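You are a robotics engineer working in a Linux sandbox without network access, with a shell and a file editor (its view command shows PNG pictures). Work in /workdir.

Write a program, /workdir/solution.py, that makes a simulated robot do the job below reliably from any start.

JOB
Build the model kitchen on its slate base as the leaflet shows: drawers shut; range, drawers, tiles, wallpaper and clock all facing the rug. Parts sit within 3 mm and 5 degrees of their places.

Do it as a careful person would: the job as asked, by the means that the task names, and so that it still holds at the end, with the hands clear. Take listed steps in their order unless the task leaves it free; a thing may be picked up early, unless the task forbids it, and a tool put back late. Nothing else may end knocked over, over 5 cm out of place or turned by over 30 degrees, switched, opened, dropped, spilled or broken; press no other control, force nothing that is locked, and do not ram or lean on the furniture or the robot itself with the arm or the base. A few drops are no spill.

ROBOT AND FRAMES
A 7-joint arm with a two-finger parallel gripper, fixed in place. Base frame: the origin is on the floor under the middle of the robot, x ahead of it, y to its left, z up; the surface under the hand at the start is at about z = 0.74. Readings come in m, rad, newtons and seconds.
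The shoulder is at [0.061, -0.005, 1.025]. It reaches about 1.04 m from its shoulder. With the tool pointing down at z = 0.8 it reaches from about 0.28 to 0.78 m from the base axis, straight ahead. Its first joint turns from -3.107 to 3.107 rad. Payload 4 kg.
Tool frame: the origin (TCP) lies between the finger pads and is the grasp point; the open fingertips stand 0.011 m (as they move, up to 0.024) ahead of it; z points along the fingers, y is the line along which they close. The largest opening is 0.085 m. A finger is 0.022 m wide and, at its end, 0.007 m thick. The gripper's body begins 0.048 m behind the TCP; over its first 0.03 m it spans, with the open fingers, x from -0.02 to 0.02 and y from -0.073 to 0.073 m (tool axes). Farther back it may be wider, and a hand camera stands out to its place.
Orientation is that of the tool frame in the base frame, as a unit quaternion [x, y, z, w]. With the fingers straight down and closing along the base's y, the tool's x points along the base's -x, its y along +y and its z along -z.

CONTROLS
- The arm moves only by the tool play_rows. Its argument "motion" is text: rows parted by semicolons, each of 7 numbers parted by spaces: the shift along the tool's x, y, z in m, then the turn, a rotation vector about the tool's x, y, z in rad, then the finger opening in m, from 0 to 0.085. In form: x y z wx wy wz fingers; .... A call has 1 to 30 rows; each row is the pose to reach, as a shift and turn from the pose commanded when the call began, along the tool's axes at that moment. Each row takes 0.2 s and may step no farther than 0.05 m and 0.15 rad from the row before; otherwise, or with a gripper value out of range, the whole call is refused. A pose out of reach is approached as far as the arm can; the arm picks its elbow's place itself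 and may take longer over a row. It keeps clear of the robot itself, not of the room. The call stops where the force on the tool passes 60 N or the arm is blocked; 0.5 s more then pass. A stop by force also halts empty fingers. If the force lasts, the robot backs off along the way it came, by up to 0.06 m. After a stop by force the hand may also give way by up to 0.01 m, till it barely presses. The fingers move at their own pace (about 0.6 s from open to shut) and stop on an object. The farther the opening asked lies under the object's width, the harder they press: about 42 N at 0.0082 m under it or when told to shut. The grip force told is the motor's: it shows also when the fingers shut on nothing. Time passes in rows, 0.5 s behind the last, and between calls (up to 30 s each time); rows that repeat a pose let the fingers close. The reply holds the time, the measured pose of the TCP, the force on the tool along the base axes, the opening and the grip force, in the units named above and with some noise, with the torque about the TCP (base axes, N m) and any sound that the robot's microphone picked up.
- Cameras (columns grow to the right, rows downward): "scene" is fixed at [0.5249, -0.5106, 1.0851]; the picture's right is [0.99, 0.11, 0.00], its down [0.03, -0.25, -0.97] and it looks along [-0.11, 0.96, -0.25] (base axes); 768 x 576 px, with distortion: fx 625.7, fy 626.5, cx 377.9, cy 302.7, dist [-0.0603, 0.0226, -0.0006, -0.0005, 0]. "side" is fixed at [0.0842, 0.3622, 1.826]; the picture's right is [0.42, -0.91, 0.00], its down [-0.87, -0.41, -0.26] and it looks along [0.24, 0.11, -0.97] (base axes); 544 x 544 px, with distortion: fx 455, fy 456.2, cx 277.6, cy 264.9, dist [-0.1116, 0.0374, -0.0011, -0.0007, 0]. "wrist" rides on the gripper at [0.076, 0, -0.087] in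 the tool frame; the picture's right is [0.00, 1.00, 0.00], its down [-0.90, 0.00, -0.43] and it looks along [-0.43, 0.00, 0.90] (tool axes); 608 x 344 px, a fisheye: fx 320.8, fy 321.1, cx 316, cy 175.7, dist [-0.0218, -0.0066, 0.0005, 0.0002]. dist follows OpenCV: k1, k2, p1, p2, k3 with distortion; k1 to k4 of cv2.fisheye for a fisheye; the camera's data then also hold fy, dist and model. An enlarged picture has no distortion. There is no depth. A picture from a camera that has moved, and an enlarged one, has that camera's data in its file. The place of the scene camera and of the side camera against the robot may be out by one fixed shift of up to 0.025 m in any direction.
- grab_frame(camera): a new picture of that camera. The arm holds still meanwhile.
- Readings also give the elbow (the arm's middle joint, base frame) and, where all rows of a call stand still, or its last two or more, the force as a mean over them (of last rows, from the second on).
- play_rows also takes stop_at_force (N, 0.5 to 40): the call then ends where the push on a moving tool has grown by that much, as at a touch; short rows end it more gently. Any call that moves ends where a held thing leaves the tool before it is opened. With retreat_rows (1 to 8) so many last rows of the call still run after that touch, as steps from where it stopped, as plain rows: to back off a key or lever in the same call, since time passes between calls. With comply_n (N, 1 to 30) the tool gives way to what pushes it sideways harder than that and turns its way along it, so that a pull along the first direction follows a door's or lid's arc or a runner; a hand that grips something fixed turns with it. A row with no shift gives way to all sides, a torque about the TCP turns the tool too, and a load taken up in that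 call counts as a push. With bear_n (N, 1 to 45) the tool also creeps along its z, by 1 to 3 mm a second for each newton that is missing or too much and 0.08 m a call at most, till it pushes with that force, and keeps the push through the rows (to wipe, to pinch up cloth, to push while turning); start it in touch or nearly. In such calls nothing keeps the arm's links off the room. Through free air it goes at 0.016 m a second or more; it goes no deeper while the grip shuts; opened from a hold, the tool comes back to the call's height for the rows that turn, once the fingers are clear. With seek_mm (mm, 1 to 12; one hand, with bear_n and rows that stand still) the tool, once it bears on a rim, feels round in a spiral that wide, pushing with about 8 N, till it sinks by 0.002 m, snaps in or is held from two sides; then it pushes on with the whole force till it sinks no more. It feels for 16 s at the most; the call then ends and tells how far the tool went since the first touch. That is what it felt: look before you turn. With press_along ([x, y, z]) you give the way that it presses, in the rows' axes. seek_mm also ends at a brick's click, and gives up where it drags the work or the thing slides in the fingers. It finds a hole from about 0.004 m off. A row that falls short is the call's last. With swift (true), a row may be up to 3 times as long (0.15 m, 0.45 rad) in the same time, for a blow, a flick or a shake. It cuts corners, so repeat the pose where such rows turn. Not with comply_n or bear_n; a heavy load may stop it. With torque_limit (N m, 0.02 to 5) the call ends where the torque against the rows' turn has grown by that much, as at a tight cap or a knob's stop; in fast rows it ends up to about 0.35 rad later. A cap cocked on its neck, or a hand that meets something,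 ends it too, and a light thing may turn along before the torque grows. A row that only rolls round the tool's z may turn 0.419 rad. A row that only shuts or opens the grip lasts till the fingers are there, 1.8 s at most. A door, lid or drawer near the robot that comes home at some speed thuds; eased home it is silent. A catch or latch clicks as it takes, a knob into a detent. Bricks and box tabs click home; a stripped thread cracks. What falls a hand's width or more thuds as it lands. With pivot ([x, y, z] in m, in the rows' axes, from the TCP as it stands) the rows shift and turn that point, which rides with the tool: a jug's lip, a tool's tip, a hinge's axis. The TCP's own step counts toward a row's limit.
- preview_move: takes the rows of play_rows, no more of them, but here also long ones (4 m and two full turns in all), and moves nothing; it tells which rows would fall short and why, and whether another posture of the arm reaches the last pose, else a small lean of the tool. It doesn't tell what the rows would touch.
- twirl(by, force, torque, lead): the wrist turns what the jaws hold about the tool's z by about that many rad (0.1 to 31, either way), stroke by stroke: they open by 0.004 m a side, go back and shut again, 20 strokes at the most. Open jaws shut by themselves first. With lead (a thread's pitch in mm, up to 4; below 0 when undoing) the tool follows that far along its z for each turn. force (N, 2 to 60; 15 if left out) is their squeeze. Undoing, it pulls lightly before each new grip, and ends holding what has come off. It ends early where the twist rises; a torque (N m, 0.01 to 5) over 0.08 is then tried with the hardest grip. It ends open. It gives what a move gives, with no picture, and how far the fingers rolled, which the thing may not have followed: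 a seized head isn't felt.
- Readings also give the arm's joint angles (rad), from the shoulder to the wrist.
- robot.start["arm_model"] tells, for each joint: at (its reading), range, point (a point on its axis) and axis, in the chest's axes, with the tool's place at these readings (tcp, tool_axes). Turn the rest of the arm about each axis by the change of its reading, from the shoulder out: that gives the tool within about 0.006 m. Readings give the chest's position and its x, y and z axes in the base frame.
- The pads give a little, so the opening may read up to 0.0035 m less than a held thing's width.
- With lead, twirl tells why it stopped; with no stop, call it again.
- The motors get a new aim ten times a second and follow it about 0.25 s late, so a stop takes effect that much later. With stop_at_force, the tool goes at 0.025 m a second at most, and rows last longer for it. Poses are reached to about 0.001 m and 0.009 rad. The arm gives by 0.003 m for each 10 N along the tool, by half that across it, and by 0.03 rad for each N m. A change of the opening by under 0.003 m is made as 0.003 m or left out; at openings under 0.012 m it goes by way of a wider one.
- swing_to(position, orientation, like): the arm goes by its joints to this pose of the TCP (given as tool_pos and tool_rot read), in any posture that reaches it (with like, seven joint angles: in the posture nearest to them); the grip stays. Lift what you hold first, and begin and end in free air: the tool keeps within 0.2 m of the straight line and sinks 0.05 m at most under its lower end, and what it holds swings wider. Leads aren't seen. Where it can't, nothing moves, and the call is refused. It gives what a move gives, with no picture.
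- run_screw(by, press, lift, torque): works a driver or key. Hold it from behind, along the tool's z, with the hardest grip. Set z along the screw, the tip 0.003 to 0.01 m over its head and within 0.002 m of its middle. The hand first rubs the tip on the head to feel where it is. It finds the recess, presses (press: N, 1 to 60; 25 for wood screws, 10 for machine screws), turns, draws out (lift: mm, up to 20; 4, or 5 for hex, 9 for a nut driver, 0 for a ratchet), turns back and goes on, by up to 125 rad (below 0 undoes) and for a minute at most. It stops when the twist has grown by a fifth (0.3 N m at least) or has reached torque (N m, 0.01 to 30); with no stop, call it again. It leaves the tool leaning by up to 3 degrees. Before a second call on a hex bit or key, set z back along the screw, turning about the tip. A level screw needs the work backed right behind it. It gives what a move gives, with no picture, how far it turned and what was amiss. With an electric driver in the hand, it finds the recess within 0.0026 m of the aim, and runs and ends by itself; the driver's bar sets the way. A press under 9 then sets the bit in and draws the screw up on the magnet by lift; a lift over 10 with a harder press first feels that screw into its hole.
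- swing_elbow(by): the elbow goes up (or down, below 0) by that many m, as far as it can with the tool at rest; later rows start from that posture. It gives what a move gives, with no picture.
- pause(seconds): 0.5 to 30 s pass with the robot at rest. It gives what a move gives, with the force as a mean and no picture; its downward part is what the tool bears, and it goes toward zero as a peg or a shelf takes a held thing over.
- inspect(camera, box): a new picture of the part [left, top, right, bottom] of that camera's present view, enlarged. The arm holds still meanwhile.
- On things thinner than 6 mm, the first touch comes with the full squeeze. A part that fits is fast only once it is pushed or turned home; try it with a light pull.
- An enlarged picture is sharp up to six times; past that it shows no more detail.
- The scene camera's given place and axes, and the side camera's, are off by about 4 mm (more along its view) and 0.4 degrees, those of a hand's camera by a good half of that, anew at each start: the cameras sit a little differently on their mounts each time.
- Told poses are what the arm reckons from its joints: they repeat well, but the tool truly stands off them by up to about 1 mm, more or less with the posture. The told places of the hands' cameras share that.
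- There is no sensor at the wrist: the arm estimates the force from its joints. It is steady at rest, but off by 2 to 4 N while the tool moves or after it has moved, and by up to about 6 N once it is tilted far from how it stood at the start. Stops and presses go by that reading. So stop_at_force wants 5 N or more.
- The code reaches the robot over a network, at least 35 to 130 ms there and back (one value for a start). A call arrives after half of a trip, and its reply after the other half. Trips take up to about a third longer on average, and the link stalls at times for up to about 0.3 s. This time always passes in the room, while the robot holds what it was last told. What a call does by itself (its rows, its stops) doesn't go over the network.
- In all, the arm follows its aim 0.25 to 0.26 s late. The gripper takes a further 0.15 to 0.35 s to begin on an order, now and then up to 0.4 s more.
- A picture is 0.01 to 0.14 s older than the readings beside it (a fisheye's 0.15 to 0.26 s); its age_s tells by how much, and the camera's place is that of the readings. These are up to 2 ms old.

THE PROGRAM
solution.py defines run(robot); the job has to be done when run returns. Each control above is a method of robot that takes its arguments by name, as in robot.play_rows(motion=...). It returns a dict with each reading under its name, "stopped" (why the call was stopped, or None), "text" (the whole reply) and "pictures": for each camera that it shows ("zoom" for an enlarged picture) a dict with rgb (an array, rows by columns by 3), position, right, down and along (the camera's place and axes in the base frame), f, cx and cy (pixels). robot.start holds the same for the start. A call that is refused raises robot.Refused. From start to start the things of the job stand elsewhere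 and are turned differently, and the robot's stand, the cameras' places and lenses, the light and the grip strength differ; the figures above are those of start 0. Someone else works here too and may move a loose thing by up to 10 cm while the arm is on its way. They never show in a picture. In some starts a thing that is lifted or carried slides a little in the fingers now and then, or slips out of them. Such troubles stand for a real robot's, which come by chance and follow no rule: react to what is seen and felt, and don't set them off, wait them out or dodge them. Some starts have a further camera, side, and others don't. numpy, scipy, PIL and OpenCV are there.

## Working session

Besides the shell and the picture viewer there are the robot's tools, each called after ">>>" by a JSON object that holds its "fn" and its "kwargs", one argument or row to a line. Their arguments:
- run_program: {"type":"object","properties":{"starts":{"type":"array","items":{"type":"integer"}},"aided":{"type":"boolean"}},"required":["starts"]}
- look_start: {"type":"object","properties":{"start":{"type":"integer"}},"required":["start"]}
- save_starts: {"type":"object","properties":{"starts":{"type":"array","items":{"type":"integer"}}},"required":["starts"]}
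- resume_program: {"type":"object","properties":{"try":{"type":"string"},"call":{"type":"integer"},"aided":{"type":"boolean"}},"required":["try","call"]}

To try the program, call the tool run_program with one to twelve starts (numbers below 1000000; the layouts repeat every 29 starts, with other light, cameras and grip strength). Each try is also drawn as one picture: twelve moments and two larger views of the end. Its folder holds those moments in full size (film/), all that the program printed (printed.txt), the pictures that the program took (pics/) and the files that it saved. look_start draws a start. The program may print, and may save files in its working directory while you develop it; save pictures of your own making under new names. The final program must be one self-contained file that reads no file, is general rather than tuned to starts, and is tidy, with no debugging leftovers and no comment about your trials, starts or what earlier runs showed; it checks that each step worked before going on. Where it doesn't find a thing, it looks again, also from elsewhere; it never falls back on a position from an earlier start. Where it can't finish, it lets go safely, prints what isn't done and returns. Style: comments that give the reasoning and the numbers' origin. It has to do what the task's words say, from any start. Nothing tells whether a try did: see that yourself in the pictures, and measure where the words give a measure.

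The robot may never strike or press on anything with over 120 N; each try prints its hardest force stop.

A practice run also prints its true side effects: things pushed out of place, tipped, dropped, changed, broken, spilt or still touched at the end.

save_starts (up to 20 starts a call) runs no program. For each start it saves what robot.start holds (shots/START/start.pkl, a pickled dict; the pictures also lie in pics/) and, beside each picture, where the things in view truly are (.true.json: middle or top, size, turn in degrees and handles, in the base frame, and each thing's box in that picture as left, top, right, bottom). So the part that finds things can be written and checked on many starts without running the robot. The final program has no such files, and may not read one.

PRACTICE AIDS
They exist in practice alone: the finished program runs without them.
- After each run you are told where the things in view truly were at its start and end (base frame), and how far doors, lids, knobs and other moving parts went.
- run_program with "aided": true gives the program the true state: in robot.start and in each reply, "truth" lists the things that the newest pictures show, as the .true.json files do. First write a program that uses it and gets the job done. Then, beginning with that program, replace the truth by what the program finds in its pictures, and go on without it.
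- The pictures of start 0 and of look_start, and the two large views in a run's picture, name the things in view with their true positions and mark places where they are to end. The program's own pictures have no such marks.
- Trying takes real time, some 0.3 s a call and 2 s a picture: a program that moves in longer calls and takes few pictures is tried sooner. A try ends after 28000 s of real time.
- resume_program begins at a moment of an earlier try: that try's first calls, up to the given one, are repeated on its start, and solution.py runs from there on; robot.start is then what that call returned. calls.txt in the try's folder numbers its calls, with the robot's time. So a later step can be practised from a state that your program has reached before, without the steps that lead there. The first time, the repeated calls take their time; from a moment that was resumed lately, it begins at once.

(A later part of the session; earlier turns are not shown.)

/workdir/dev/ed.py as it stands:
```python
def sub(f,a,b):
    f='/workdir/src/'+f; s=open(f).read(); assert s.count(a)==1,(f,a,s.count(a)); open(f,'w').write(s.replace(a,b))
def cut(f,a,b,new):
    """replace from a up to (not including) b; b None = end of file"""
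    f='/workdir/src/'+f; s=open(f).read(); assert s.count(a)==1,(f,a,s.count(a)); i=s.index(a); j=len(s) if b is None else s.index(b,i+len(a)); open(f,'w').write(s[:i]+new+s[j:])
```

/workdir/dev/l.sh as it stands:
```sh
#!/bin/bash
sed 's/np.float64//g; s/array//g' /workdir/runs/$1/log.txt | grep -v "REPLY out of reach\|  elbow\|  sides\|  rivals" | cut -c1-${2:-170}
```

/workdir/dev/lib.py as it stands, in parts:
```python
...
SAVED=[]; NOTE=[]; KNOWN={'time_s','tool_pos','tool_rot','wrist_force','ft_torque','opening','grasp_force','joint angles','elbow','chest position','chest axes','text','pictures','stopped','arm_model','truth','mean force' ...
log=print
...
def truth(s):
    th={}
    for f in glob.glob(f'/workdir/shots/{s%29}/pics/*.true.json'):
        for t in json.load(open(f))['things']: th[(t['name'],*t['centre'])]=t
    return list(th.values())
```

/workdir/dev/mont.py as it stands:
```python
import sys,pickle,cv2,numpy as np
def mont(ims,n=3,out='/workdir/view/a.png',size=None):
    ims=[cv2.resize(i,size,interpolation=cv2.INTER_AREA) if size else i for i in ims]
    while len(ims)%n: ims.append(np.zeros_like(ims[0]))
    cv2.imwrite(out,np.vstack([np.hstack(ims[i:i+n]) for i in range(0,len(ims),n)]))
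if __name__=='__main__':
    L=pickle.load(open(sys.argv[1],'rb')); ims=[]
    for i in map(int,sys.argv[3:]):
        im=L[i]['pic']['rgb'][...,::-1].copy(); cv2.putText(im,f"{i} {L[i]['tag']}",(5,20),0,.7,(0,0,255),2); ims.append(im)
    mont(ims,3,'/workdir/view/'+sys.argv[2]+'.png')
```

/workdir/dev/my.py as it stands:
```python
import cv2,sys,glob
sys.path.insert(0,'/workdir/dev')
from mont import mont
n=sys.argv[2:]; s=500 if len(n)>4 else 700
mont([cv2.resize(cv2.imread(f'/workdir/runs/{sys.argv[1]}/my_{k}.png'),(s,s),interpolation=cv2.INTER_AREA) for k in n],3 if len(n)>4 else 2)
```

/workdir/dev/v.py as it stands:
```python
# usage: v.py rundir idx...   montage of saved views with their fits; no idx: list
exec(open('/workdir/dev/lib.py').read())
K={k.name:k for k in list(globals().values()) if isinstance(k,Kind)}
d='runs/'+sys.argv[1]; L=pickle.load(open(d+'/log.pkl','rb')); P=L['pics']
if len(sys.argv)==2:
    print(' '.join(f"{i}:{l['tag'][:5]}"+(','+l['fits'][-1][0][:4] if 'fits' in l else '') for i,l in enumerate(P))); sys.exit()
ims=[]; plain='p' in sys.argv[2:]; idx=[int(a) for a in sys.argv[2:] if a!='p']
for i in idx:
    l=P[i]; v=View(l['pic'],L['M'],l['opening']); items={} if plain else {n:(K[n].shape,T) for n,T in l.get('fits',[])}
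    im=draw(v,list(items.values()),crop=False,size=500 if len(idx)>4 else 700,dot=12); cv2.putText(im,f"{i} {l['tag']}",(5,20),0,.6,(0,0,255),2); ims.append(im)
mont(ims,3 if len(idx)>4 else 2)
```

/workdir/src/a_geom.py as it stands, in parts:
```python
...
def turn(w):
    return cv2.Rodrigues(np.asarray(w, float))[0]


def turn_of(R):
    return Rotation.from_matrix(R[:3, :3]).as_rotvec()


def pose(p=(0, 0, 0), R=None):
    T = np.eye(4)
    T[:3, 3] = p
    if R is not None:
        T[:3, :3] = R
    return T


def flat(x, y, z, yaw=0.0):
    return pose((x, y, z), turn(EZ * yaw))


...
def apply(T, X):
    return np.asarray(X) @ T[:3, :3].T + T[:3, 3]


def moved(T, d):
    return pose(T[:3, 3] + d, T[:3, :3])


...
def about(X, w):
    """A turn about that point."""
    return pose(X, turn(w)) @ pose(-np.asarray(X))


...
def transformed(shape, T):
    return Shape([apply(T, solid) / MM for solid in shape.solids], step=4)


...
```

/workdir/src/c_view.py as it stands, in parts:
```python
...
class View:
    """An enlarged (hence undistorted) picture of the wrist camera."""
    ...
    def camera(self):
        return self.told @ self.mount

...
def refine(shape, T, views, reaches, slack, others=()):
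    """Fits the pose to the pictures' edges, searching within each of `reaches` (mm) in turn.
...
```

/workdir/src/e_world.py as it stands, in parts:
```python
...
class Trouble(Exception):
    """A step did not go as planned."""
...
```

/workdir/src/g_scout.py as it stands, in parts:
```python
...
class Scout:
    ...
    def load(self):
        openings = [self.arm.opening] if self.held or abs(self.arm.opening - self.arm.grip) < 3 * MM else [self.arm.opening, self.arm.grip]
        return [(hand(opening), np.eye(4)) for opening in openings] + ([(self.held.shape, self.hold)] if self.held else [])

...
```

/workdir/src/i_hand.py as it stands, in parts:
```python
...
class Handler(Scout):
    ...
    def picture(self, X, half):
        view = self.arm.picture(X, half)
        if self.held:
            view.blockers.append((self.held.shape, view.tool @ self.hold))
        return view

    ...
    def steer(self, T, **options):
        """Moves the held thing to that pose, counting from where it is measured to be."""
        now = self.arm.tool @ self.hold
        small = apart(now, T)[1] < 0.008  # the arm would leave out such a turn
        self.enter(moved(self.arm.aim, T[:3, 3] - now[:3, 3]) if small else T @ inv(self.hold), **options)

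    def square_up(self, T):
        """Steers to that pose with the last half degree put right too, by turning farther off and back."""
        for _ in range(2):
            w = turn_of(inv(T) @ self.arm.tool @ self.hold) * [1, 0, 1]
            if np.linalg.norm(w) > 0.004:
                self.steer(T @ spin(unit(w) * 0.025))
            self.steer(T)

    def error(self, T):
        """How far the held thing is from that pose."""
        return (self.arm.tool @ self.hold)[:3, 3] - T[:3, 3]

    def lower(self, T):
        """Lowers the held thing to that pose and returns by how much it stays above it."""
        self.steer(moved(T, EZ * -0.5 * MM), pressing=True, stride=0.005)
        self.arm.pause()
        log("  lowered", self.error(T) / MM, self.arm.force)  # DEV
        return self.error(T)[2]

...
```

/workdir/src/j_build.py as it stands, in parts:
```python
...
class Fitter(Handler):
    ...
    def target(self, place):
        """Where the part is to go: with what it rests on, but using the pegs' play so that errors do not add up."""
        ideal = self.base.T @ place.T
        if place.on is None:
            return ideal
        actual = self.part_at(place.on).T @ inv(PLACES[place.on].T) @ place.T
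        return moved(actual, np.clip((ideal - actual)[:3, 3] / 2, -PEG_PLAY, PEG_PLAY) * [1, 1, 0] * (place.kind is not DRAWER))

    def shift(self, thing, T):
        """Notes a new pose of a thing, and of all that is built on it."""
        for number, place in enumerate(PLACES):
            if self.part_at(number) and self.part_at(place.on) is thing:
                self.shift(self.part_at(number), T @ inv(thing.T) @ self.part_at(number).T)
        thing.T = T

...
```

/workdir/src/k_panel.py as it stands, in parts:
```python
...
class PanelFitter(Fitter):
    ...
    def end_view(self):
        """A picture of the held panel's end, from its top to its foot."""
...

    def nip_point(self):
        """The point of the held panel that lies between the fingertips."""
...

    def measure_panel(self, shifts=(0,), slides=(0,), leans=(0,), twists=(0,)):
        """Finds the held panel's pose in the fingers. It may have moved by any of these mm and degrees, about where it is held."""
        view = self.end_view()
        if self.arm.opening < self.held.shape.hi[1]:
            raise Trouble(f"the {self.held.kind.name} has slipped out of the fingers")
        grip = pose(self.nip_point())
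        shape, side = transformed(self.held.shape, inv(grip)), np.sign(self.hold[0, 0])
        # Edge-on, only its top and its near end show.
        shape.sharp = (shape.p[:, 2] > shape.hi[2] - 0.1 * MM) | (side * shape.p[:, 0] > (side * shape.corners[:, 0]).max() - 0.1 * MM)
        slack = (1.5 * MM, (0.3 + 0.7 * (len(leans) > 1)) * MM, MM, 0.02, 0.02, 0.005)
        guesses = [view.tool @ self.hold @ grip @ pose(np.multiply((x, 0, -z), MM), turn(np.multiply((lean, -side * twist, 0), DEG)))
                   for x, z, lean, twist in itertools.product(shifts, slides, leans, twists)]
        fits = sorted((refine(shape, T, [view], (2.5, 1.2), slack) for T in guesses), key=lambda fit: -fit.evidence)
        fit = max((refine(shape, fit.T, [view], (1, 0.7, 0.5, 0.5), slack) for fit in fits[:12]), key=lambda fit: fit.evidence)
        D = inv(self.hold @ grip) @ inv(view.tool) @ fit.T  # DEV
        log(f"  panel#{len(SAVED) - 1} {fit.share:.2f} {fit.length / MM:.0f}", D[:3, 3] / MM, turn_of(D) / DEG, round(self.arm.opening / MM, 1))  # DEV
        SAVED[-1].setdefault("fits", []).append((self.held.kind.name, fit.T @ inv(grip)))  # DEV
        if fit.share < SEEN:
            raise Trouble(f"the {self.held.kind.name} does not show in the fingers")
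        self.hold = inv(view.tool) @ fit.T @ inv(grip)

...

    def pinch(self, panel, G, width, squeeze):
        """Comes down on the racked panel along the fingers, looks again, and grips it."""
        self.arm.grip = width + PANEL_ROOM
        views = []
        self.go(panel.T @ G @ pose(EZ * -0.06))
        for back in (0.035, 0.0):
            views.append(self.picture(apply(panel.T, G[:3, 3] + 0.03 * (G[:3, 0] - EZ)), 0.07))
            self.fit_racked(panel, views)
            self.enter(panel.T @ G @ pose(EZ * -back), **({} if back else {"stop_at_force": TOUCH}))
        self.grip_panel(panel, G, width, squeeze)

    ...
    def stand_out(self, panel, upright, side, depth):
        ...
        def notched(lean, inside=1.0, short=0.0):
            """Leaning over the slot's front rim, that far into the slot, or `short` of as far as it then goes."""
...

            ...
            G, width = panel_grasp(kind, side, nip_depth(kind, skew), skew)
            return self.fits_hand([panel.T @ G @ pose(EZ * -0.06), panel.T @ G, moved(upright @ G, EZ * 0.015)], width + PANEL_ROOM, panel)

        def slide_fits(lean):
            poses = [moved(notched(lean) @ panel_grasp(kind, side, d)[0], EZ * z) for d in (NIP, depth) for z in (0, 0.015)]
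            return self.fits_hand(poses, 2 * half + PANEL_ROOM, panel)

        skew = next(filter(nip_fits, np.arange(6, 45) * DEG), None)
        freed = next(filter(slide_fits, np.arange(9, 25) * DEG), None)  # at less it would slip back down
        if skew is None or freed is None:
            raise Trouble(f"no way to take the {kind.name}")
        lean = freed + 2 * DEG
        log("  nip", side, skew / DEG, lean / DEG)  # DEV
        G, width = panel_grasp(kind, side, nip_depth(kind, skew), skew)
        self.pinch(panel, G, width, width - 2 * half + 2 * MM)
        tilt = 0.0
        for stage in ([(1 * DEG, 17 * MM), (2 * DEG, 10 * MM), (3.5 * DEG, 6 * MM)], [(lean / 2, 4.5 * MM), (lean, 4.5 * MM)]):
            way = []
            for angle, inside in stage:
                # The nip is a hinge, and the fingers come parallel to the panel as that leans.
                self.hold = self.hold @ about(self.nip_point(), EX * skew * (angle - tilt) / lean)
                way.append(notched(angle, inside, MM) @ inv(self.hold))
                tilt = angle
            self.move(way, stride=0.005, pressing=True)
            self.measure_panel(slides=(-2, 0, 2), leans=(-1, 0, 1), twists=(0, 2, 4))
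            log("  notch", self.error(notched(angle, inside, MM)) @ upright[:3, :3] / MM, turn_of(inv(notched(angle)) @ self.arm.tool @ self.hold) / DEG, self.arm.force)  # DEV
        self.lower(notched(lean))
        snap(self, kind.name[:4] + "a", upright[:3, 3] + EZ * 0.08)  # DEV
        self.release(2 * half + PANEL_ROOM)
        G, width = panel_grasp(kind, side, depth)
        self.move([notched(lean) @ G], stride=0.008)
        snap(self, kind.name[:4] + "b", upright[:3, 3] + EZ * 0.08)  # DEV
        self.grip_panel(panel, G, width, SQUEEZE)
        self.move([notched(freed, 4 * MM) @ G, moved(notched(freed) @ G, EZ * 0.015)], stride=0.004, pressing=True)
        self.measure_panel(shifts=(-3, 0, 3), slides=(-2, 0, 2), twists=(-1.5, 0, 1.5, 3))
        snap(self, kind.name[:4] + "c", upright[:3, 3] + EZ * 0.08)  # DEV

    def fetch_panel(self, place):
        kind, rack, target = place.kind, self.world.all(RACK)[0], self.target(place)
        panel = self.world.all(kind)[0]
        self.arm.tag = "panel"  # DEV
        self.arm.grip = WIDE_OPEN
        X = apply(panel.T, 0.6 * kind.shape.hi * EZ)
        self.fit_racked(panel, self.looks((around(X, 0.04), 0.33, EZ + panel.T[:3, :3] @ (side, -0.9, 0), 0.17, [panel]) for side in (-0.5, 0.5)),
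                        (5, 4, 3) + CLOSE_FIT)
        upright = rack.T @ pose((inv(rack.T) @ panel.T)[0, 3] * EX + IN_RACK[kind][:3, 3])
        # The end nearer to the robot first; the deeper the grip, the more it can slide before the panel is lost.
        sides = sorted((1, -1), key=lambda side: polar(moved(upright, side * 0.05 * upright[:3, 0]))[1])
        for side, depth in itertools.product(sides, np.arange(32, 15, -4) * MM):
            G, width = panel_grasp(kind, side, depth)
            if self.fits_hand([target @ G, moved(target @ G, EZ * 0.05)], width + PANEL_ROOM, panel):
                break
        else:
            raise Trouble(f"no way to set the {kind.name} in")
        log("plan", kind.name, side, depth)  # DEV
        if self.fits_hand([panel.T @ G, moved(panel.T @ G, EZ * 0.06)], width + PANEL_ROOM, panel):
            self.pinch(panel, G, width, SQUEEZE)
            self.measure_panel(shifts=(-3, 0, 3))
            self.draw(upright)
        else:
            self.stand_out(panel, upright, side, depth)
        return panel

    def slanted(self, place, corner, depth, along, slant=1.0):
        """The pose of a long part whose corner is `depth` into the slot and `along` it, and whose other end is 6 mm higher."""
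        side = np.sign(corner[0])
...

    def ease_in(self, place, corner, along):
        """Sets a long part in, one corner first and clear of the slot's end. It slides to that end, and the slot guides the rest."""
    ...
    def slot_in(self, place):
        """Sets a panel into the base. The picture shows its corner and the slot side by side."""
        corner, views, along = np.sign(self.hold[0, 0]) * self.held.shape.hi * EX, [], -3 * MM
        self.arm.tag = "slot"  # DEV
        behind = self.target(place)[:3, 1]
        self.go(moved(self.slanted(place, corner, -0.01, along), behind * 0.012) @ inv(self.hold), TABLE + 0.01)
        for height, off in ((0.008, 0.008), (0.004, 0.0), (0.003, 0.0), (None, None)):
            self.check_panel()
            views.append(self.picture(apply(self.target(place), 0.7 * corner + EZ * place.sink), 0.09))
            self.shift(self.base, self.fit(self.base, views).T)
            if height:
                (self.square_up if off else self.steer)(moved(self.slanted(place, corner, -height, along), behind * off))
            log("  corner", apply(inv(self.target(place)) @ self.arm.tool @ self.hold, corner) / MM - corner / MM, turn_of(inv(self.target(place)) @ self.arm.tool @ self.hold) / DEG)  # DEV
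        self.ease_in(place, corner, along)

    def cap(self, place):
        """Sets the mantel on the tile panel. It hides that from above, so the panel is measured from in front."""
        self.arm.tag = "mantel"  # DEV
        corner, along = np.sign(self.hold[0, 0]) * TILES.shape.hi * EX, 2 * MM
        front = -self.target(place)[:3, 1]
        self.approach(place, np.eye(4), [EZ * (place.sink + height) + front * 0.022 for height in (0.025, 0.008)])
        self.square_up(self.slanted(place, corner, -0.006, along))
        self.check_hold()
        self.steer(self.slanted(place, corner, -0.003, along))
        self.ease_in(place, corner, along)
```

View /workdir/view/a.png

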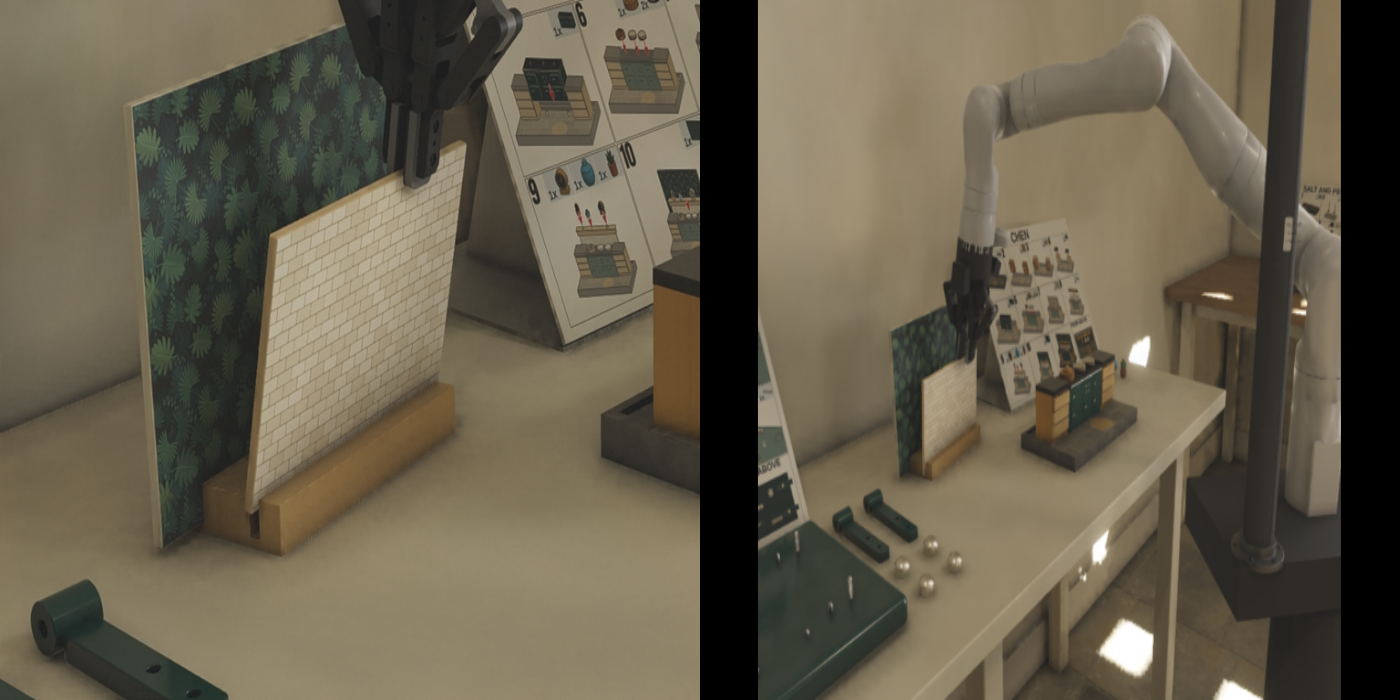

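```bash
cd /workdir; cat > /tmp/e.py <<'EOF'
exec(open('/workdir/dev/ed.py').read())
cut('k_panel.py','    def measure_panel(self, shifts','    def pinch(self','''    def measure_panel(self, shifts=(0,), leans=(0,), twists=np.arange(-3, 13, 1.5)):
        """Finds the held panel's pose in the fingers; tells whether it has turned between the pads.

        It may have moved by any of these mm and degrees about where it is held; its weight swings the foot
        towards the camera. A slide straight out of the fingers does not show from there.
        """
        view = self.end_view()
        if self.arm.opening < self.held.shape.hi[1] + 1.5 * MM:
            raise Trouble(f"the {self.held.kind.name} has slipped out of the fingers")
        grip = pose(self.nip_point())
        shape, side, before = transformed(self.held.shape, inv(grip)), np.sign(self.hold[0, 0]), view.tool @ self.hold @ grip
        # Edge-on, only its top and its near end show.
        shape.sharp = (shape.p[:, 2] > shape.hi[2] - 0.1 * MM) | (side * shape.p[:, 0] > (side * shape.corners[:, 0]).max() - 0.1 * MM)
        slack = (1.5 * MM, (0.3 + 0.7 * (len(leans) > 1)) * MM, 0, 0.02, 0.02, 0.005)
        guesses = [before @ pose(EX * x * MM, turn(np.multiply((lean, -side * twist, 0), DEG))) for x, lean, twist in itertools.product(shifts, leans, twists)]
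        fits = sorted((refine(shape, T, [view], (2.5, 1.2), slack) for T in guesses), key=lambda fit: -fit.evidence)
        fit = max((refine(shape, fit.T, [view], (1, 0.7, 0.5, 0.5), slack) for fit in fits[:12]), key=lambda fit: fit.evidence)
        D = inv(before) @ fit.T  # DEV
        log(f"  panel#{len(SAVED) - 1} {fit.share:.2f} {fit.length / MM:.0f}", D[:3, 3] / MM, turn_of(D) / DEG, round(self.arm.opening / MM, 1))  # DEV
        SAVED[-1].setdefault("fits", []).append((self.held.kind.name, fit.T @ inv(grip)))  # DEV
        if fit.share < SEEN:
            raise Trouble(f"the {self.held.kind.name} does not show in the fingers")
        self.hold = inv(view.tool) @ fit.T @ inv(grip)
        return abs(turn_of(inv(before) @ fit.T)[1]) > 0.8 * DEG

    def touch_down(self, T):
        """Presses the held panel onto what it stands on at that pose, which tells how deep in the fingers it is."""
        self.lower(moved(T, EZ * -3 * MM))
        log("  touched", self.error(T) / MM)  # DEV
        self.hold = self.hold @ pose(EZ * -self.error(T)[2])

''')
sub('k_panel.py','''        freed = next(filter(slide_fits, np.arange(9, 25) * DEG), None)  # at less it would slip back down''',
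'''        freed = next(filter(slide_fits, np.arange(16, 25) * DEG), None)  # under 13 degrees it would slip back down''')
sub('k_panel.py','''            self.measure_panel(slides=(-2, 0, 2), leans=(-1, 0, 1), twists=(0, 2, 4))''','''            self.measure_panel(leans=(-1.5, 0, 1.5), twists=(0, 2, 4, 6))''')
sub('k_panel.py','''        self.lower(notched(lean))
''','''        self.touch_down(notched(lean))
''')
sub('k_panel.py','''        self.measure_panel(shifts=(-3, 0, 3), slides=(-2, 0, 2), twists=(-1.5, 0, 1.5, 3))''','''        self.measure_panel(shifts=(-3, 0, 3))''')
cut('k_panel.py','''        behind = self.target(place)[:3, 1]''','''    def cap(self''','''        behind = flat(0, 7.5 * MM, place.sink)  # on the strip of the base behind the slot
        self.go(moved(self.target(place) @ behind, EZ * 0.014) @ inv(self.hold), TABLE + 0.01)
        self.measure_panel()
        for _ in range(4):
            views.append(self.picture(apply(self.target(place), 0.7 * corner + EZ * place.sink), 0.09))
            self.shift(self.base, self.fit(self.base, views).T)
            self.steer(moved(self.target(place) @ behind, EZ * 0.01))
            self.touch_down(self.target(place) @ behind)
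            self.steer(moved(self.target(place) @ behind, EZ * 0.005))
            self.measure_panel()
            self.square_up(self.slanted(place, corner, -0.004, along))
            views.append(self.picture(apply(self.target(place), 0.7 * corner + EZ * place.sink), 0.09))
            self.shift(self.base, self.fit(self.base, views).T)
            if not self.measure_panel():
                self.steer(self.slanted(place, corner, -0.003, along))
                log("  corner", apply(inv(self.target(place)) @ self.arm.tool @ self.hold, corner) / MM - corner / MM, turn_of(inv(self.target(place)) @ self.arm.tool @ self.hold) / DEG)  # DEV
                return self.ease_in(place, corner, along)
            self.steer(moved(self.slanted(place, corner, -0.014, along), self.target(place)[:3, 1] * 7.5 * MM))
        raise Trouble(f"the {self.held.kind.name} keeps sliding in the fingers")

''')
EOF
python3 /tmp/e.py; python3 -c "exec(open('dev/lib.py').read())"; grep -n check_panel src/*.py
```

```text
(no output)
```

>>> {"fn": "resume_program", "kwargs": {
  "try": "023_start3",
  "call": 1086
}}

```text
start 3: the program ran to its end; ended at 1446 s after 109 calls; force stops 0; side effects: km mantel is still touched; picture: runs/034_start3/film.png
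truly, at the start (base frame, m): model range middle [0.244, 0.611, 0.778], turned -45.0 degrees; model hotplate lid middle [0.191, 0.514, 0.746], turned -107.0 degrees; model hotplate lid middle [0.177, 0.712, 0.746], turned 141.0 degrees; model scone board middle [0.68, 0.162, 0.749], turned 16.0 degrees; model unit carcass middle [0.036, 0.625, 0.776], turned -74.0 degrees; model worktop middle [0.086, 0.473, 0.744], turned -25.0 degrees; model drawer middle [0.41, 0.183, 0.749], turned 11.0 degrees; model drawer middle [0.495, 0.206, 0.749], turned -40.0 degrees; model drawer middle [0.337, 0.234, 0.749], turned 124.0 degrees; model unit carcass middle [0.141, 0.601, 0.776], turned 173.0 degrees; model worktop middle [0.182, 0.398, 0.744], turned -64.0 degrees; model drawer middle [0.478, 0.127, 0.749], turned -53.0 degrees; model drawer middle [0.548, 0.043, 0.749], turned -128.0 degrees; model drawer middle [0.576, 0.248, 0.749], turned -169.0 degrees; model tile panel middle [0.302, 0.709, 0.81], turned -35.0 degrees; model wallpaper wall middle [0.328, 0.746, 0.843], turned -35.0 degrees
truly, at the end (base frame, m): model range middle [0.371, 0.412, 0.8], turned -45.0 degrees; model hotplate lid middle [0.375, 0.408, 0.84], turned -107.0 degrees; model hotplate lid middle [0.403, 0.38, 0.84], turned 51.0 degrees; model scone board middle [0.341, 0.442, 0.843], turned 121.0 degrees; model unit carcass middle [0.304, 0.483, 0.798], turned -45.0 degrees; model worktop middle [0.302, 0.481, 0.835], turned -45.0 degrees; model drawer middle [0.438, 0.342, 0.78], turned -45.0 degrees; model drawer middle [0.3, 0.479, 0.819], turned -45.0 degrees; model drawer middle [0.437, 0.342, 0.819], turned -45.0 degrees; model unit carcass middle [0.441, 0.346, 0.798], turned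 -45.0 degrees; model worktop middle [0.439, 0.344, 0.835], turned -45.0 degrees; model drawer middle [0.437, 0.342, 0.799], turned -45.0 degrees; model drawer middle [0.3, 0.48, 0.78], turned -45.0 degrees; model drawer middle [0.301, 0.48, 0.799], turned -45.0 degrees; model tile panel middle [0.393, 0.435, 0.811], turned -45.0 degrees; model wallpaper wall middle [0.328, 0.741, 0.843], turned -35.0 degrees
```

```bash
cd /workdir; dev/l.sh 034_start3 | tail -75 | cut -c1-150; ls runs/034_start3/*.png; python3 dev/my.py 034_start3 tilea tileb tilec mantstuck
```

```text
[1306] === 14 tile panel
[1327]   fit#1 rack 0.66 1131 [ 0.39 -0.22  0.  ] -0.1
[1327]   racked#1 0.74 1171 [0.36 0.36 5.  ] [-0.13 -0.   -0.05]
[1327] plan tile panel 1 0.028
[1327]   nip 1 10.0 18.0
[1348]   fit#2 rack 0.72 671 [-0.49 -0.3  -0.  ] 0.1
[1348]   racked#2 0.87 251 [-0.29  0.49  5.  ] [-0.1  -0.   -0.06]
[1351]   fit#3 rack 0.69 1223 [-0.1   0.09  0.  ] 0.0
[1351]   racked#3 0.85 530 [-0.32  0.62  5.  ] [-0.08 -0.   -0.14]
[1354]   gripped 6.3 7.0623580652110265 33.7 [1.53 3.12 1.11]
[1357]   panel#4 0.89 129 [ 0.52 -0.17 -0.  ] [ 1.27 -0.18  0.07] 6.3
[1357]   notch [0.47 1.21 0.21] [ 1.1  -0.06  0.14] [ 3.    3.37 -0.49]
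[1360]   panel#5 0.80 122 [-0.18 -0.06 -0.01] [ 0.47 -2.31  0.09] 6.0
[1360]   notch [ 4.42  1.12 -0.69] [ 0.58 -2.28 -0.08] [3.33 3.78 0.92]
[1362]   lowered [-0.01 -1.87  0.71] [1.   2.7  1.44]
[1362]   touched [-0.01 -1.87 -2.29]
[1366]   gripped 6.0 6.0 35.4 [1.73 3.37 0.78]
[1369]   panel#6 0.86 125 [-2.47 -0.02  0.  ] [-0.08 -1.17  0.06] 6.0
[1369]   low way (29, (0.0))
[1380]   panel#7 0.93 128 [ 1.03 -0.03 -0.03] [ 0.05  0.61 -0.02] 6.0
[1382]   fit#8 base 0.78 1199 [ 0.13 -0.01 -0.  ] 0.0
[1385]   lowered [0.98 1.39 7.67] [-2.06 -1.24 11.11]
[1385]   touched [0.98 1.39 4.67]
[1387]   panel#9 0.90 123 [-0.7   0.03 -0.  ] [ 0.08 -0.31  0.02] 6.0
[1390]   fit#10 base 0.78 2366 [-0.1   0.15  0.  ] -0.0
[1392]   panel#11 0.92 123 [-0.05 -0.01  0.  ] [-0.01 -0.05 -0.  ] 6.0
[1393]   corner [-2.58  0.89 18.79] [-0.08  1.76  0.04]
[1395]   feel [0. 0. 0.] [-0.17 -0.14 -0.47] [ 1.02  1.25 -0.75]
[1397]   ease 4 [-0.14 -0.1  -0.1 ] [-0.08 -0.05  0.04] [0.98 1.44 0.33]
[1399]   ease 7 [ 0.08 -0.44 -0.26] [-0.07 -0.12  0.04] [2.5  2.61 0.34]
[1402]   ease 16 [-0.09 -0.54 -0.39] [-0.21 -0.03  0.05] [2.81 4.12 0.53]
[1407]   fit#13 tile panel 0.73 620 [ 1.05 -1.08 -0.  ] -0.2
[1407] BUILT 14 tile panel [ 1.51 -0.02 -0.  ] -0.2
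[1407] CHECKPOINT 14 1166
[1407] === 15 mantel
[1421]   fit#15 mantel 0.54 1763 [ 0.15 -0.54 -0.  ] -0.1
[1421]   fit#15 mantel 0.50 1768 [ 0.14 -0.53 -0.  ] -0.1
[1421] plan mantel 0.63 [80.    0.   26.34] [ 0.  0. -1.] 0.0398 0.0318
[1428]   fit#16 mantel 0.91 425 [ 0.25 -0.08  0.  ] 0.1
[1428]   fit#16 mantel 0.91 425 [ 0.25 -0.08  0.  ] 0.1
[1430]   fit#17 mantel 0.90 264 [ 0.07 -0.12 -0.  ] 0.0
[1430]   fit#17 mantel 0.90 689 [ 0.05 -0.06  0.  ] -0.0
[1433]   fit#18 mantel 0.90 211 [ 0.26  0.32 -0.  ] 0.0
[1433]   fit#18 mantel 0.85 900 [0.01 0.03 0.  ] 0.1
[1435]   gripped 19.2 19.8 26.4 [0.8  1.33 0.84]
[1435]   fit#19 mantel 0.85 169 [-0.08  0.08  0.  ] -0.4
[1436]   low way (24, (0.0))
[1444]   held#20 0.68
[1446]   fit#21 tile panel 0.46 137 [ 0.77 -0.7   0.  ] -0.1
[1446] Traceback (most recent call last):
  File "solution.py", line 11, in run
    b.build(n); checkpoint(b,str(n))
    ~~~~~~~^^^
  File "/workdir/src/l_job.py", line 17, in build
    self.cap(place)
    ~~~~~~~~^^^^^^^
  File "/workdir/src/k_panel.py", line 242, in cap
    self.approach(place, np.eye(4), [EZ * (place.sink + height) + front * 0.022 for height in (0.025, 0.008)])
    ~~~~~~~~~~~~~^^^^^^^^^^^^^^^^^^^^^^^^^^^^^^^^^^^^^^^^^^^^^^^^^^^^^^^^^^^^^^^^^^^^^^^^^^^^^^^^^^^^^^^^^^^^^
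  File "/workdir/src/j_build.py", line 131, in approach
    raise Lost(support, "is not in its place", True)
<run_path>.Lost: the tile panel is not in its place

runs/034_start3/film.png
runs/034_start3/my_tile.png
runs/034_start3/my_tilea.png
runs/034_start3/my_tileb.png
runs/034_start3/my_tilec.png[ WARN:0@0.038] global loadsave.cpp:275 findDecoder imread_('/workdir/runs/034_start3/my_mantstuck.png'): can't open/read file: check file path/integrity
Traceback (most recent call last):
  File "/workdir/dev/my.py", line 5, in <module>
    mont([cv2.resize(cv2.imread(f'/workdir/runs/{sys.argv[1]}/my_{k}.png'),(s,s),interpolation=cv2.INTER_AREA) for k in n],3 if len(n)>4 else 2)
          ~~~~~~~~~~^^^^^^^^^^^^^^^^^^^^^^^^^^^^^^^^^^^^^^^^^^^^^^^^^^^^^^^^^^^^^^^^^^^^^^^^^^^^^^^^^^^^^^^^^^
cv2.error: OpenCV(4.12.0) /io/opencv/modules/imgproc/src/resize.cpp:4208: error: (-215:Assertion failed) !ssize.empty() in function 'resize'
```

View /workdir/view/a.png

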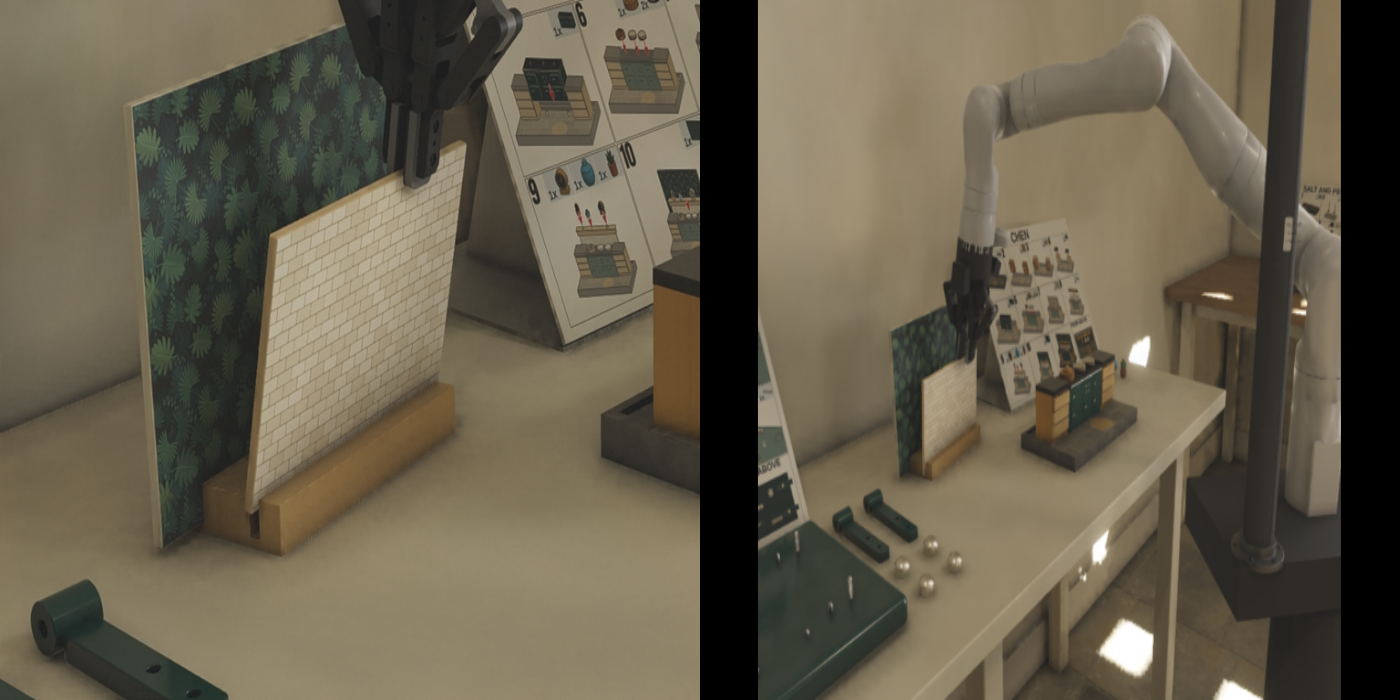

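```bash
cd /workdir; python3 - <<'EOF'
import cv2,sys,glob
sys.path.insert(0,'/workdir/dev')
from mont import mont
ims=[]
for k in 'abc':
    a=cv2.imread(f'runs/034_start3/my_tile{k}.png'); h=a.shape[0]
    ims.append(cv2.resize(a[int(.45*h):int(.85*h),int(.2*h):int(.6*h)],(460,460),interpolation=cv2.INTER_CUBIC))
for k in 'abc':
    a=cv2.imread(f'runs/034_start3/my_tile{k}.png'); ims.append(cv2.resize(a,(460,460),interpolation=cv2.INTER_AREA))
mont(ims,3)
EOF
cp view/a.png view/b.png; python3 dev/v.py 034_start3 5 6 13 15 20 21
```

```text
(no output)
```

View /workdir/view/b.png

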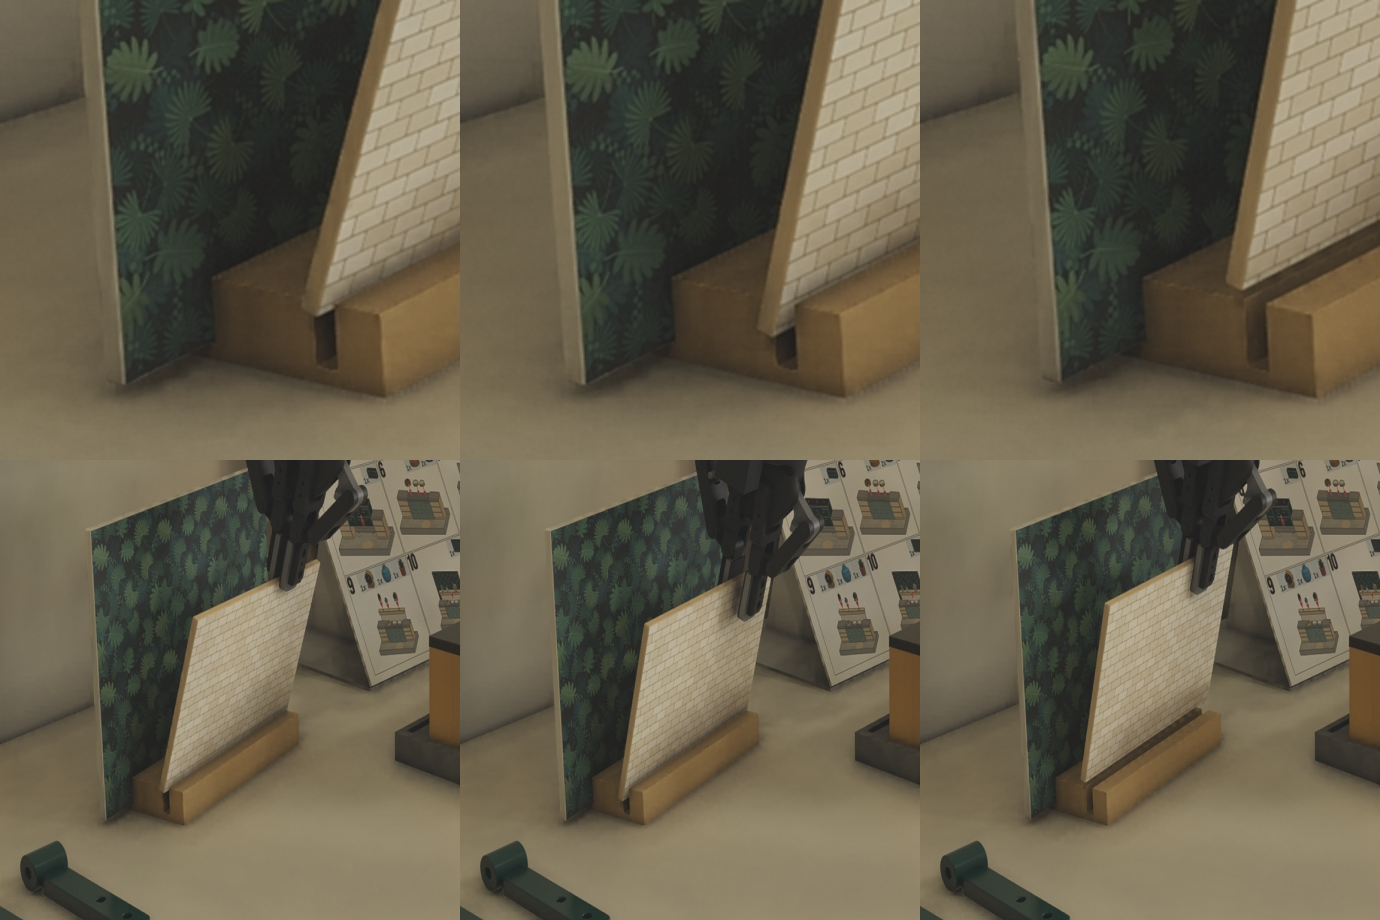

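View /workdir/view/a.png

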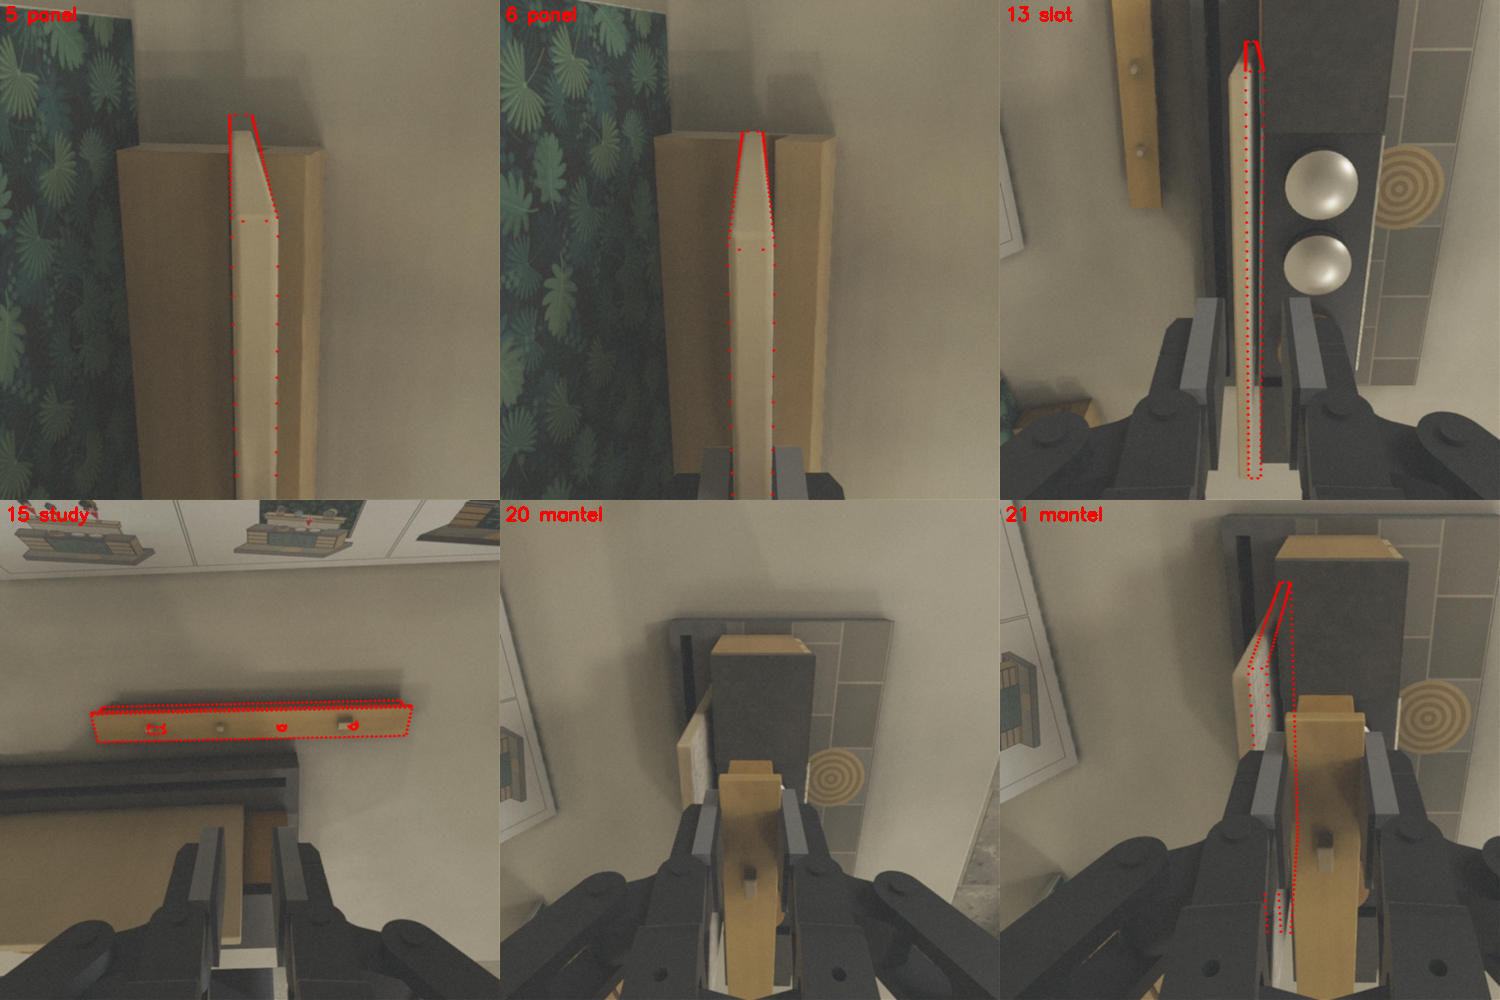

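```bash
cd /workdir; cat > /tmp/t.py <<'EOF'
exec(open('/workdir/dev/lib.py').read())
o=[]
for s in range(29):
    t={x['name']:x for x in truth(s)}
    if 'model tile panel' in t and 'model wallpaper wall' in t:
        a,b=t['model tile panel'],t['model wallpaper wall']; y=a['yaw']*DEG
        o.append((np.array(b['centre'])-a['centre'])@[-np.sin(y),np.cos(y),0]/MM)
print(np.array(o)); print(a)
L=pickle.load(open('runs/034_start3/log.pkl','rb')); P=L['pics']; B=L['B']
K={k.name:k for k in list(globals().values()) if isinstance(k,Kind)}
others=[(K[n].shape,T) for n,T,p in L['things'] if n in K and n!='tile panel']
for idx in ([12],[13],[12,13],[15],[21]):
    V=[View(P[i]['pic'],L['M'],P[i]['opening']) for i in idx]
    r=[]
    for lean in np.arange(-3,3.1,0.75):
        T=B@PLACES[14].T@about((0,0,0.008),EX*lean*DEG)
        f=refine(TILES.shape,T,V,(1.5,1,0.8,0.6),(MM,0.2*MM,0,0.01,0,0.002),others)
        D=inv(B@PLACES[14].T)@f.T; r.append((round(f.share,2),round(f.length/MM),(D[:3,3]/MM).round(1),(turn_of(D)/DEG).round(2)))
    print(idx,*sorted(r,key=lambda x:-x[0])[:3],sep='\n   ')
EOF
python3 /tmp/t.py | sed 's/np.float64//g; s/array//g'
```

```text
[44.28 45.25 44.59 45.22 45.25 45.28 45.17 45.34 44.1  44.55 44.28 43.83 44.82 44.6  44.77 44.99 44.59 44.65 44.82 44.59 44.55 44.77 44.6  44.65 45.25 44.82 44.59 45.   44.65]
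{'name': 'model tile panel', 'centre': [0.309, 0.786, 0.81], 'size': [0.19, 0.006, 0.131], 'yaw': -35.0, 'tilt': 0, 'foot_top_z': [0.745, 0.876], 'box': [167, 251, 272, 394]}
[12]
   ((0.71), 316, ([-0.5, -0.2,  0. ]), ([-1.87,  0.  ,  0.06]))
   ((0.71), 313, ([-0.6, -0.1,  0. ]), ([-1.8 ,  0.  ,  0.06]))
   ((0.7), 322, ([-0.5, -0.4,  0. ]), ([-1.92,  0.  ,  0.06]))
[13]
   ((0.73), 349, ([-0. ,  0.1,  0. ]), ([ 0.63,  0.  , -0.2 ]))
   ((0.71), 348, ([ 0., -0., -0.]), ([ 0.58,  0.  , -0.18]))
   ((0.7), 258, ([0., 0., 0.]), ([ 0.59,  0.  , -0.13]))
[12, 13]
   ((0.66), 720, ([-0.7, -0.1,  0. ]), ([-1.85,  0.  ,  0.06]))
   ((0.65), 732, ([-0.6, -0.3,  0. ]), ([-1.92,  0.  ,  0.05]))
   ((0.65), 727, ([-0.7, -0.2,  0. ]), ([-1.89,  0.  ,  0.05]))
[15]
   ((0.67), 176, ([ 0.5, -0.5,  0. ]), ([-2.16, -0.  , -0.05]))
   ((0.67), 176, ([ 0.4, -0.3,  0. ]), ([-1.95, -0.  , -0.02]))
   ((0.67), 177, ([ 0.5, -0.2,  0. ]), ([-1.84, -0.  , -0.  ]))
[21]
   ((0.77), 152, ([-0.2, -0.3,  0. ]), ([-1.85, -0.  , -0.11]))
   ((0.77), 152, ([-0.3, -0.2,  0. ]), ([-1.79, -0.  , -0.1 ]))
   ((0.76), 151, ([-0.1, -0.4,  0. ]), ([-1.92, -0.  , -0.13]))
```

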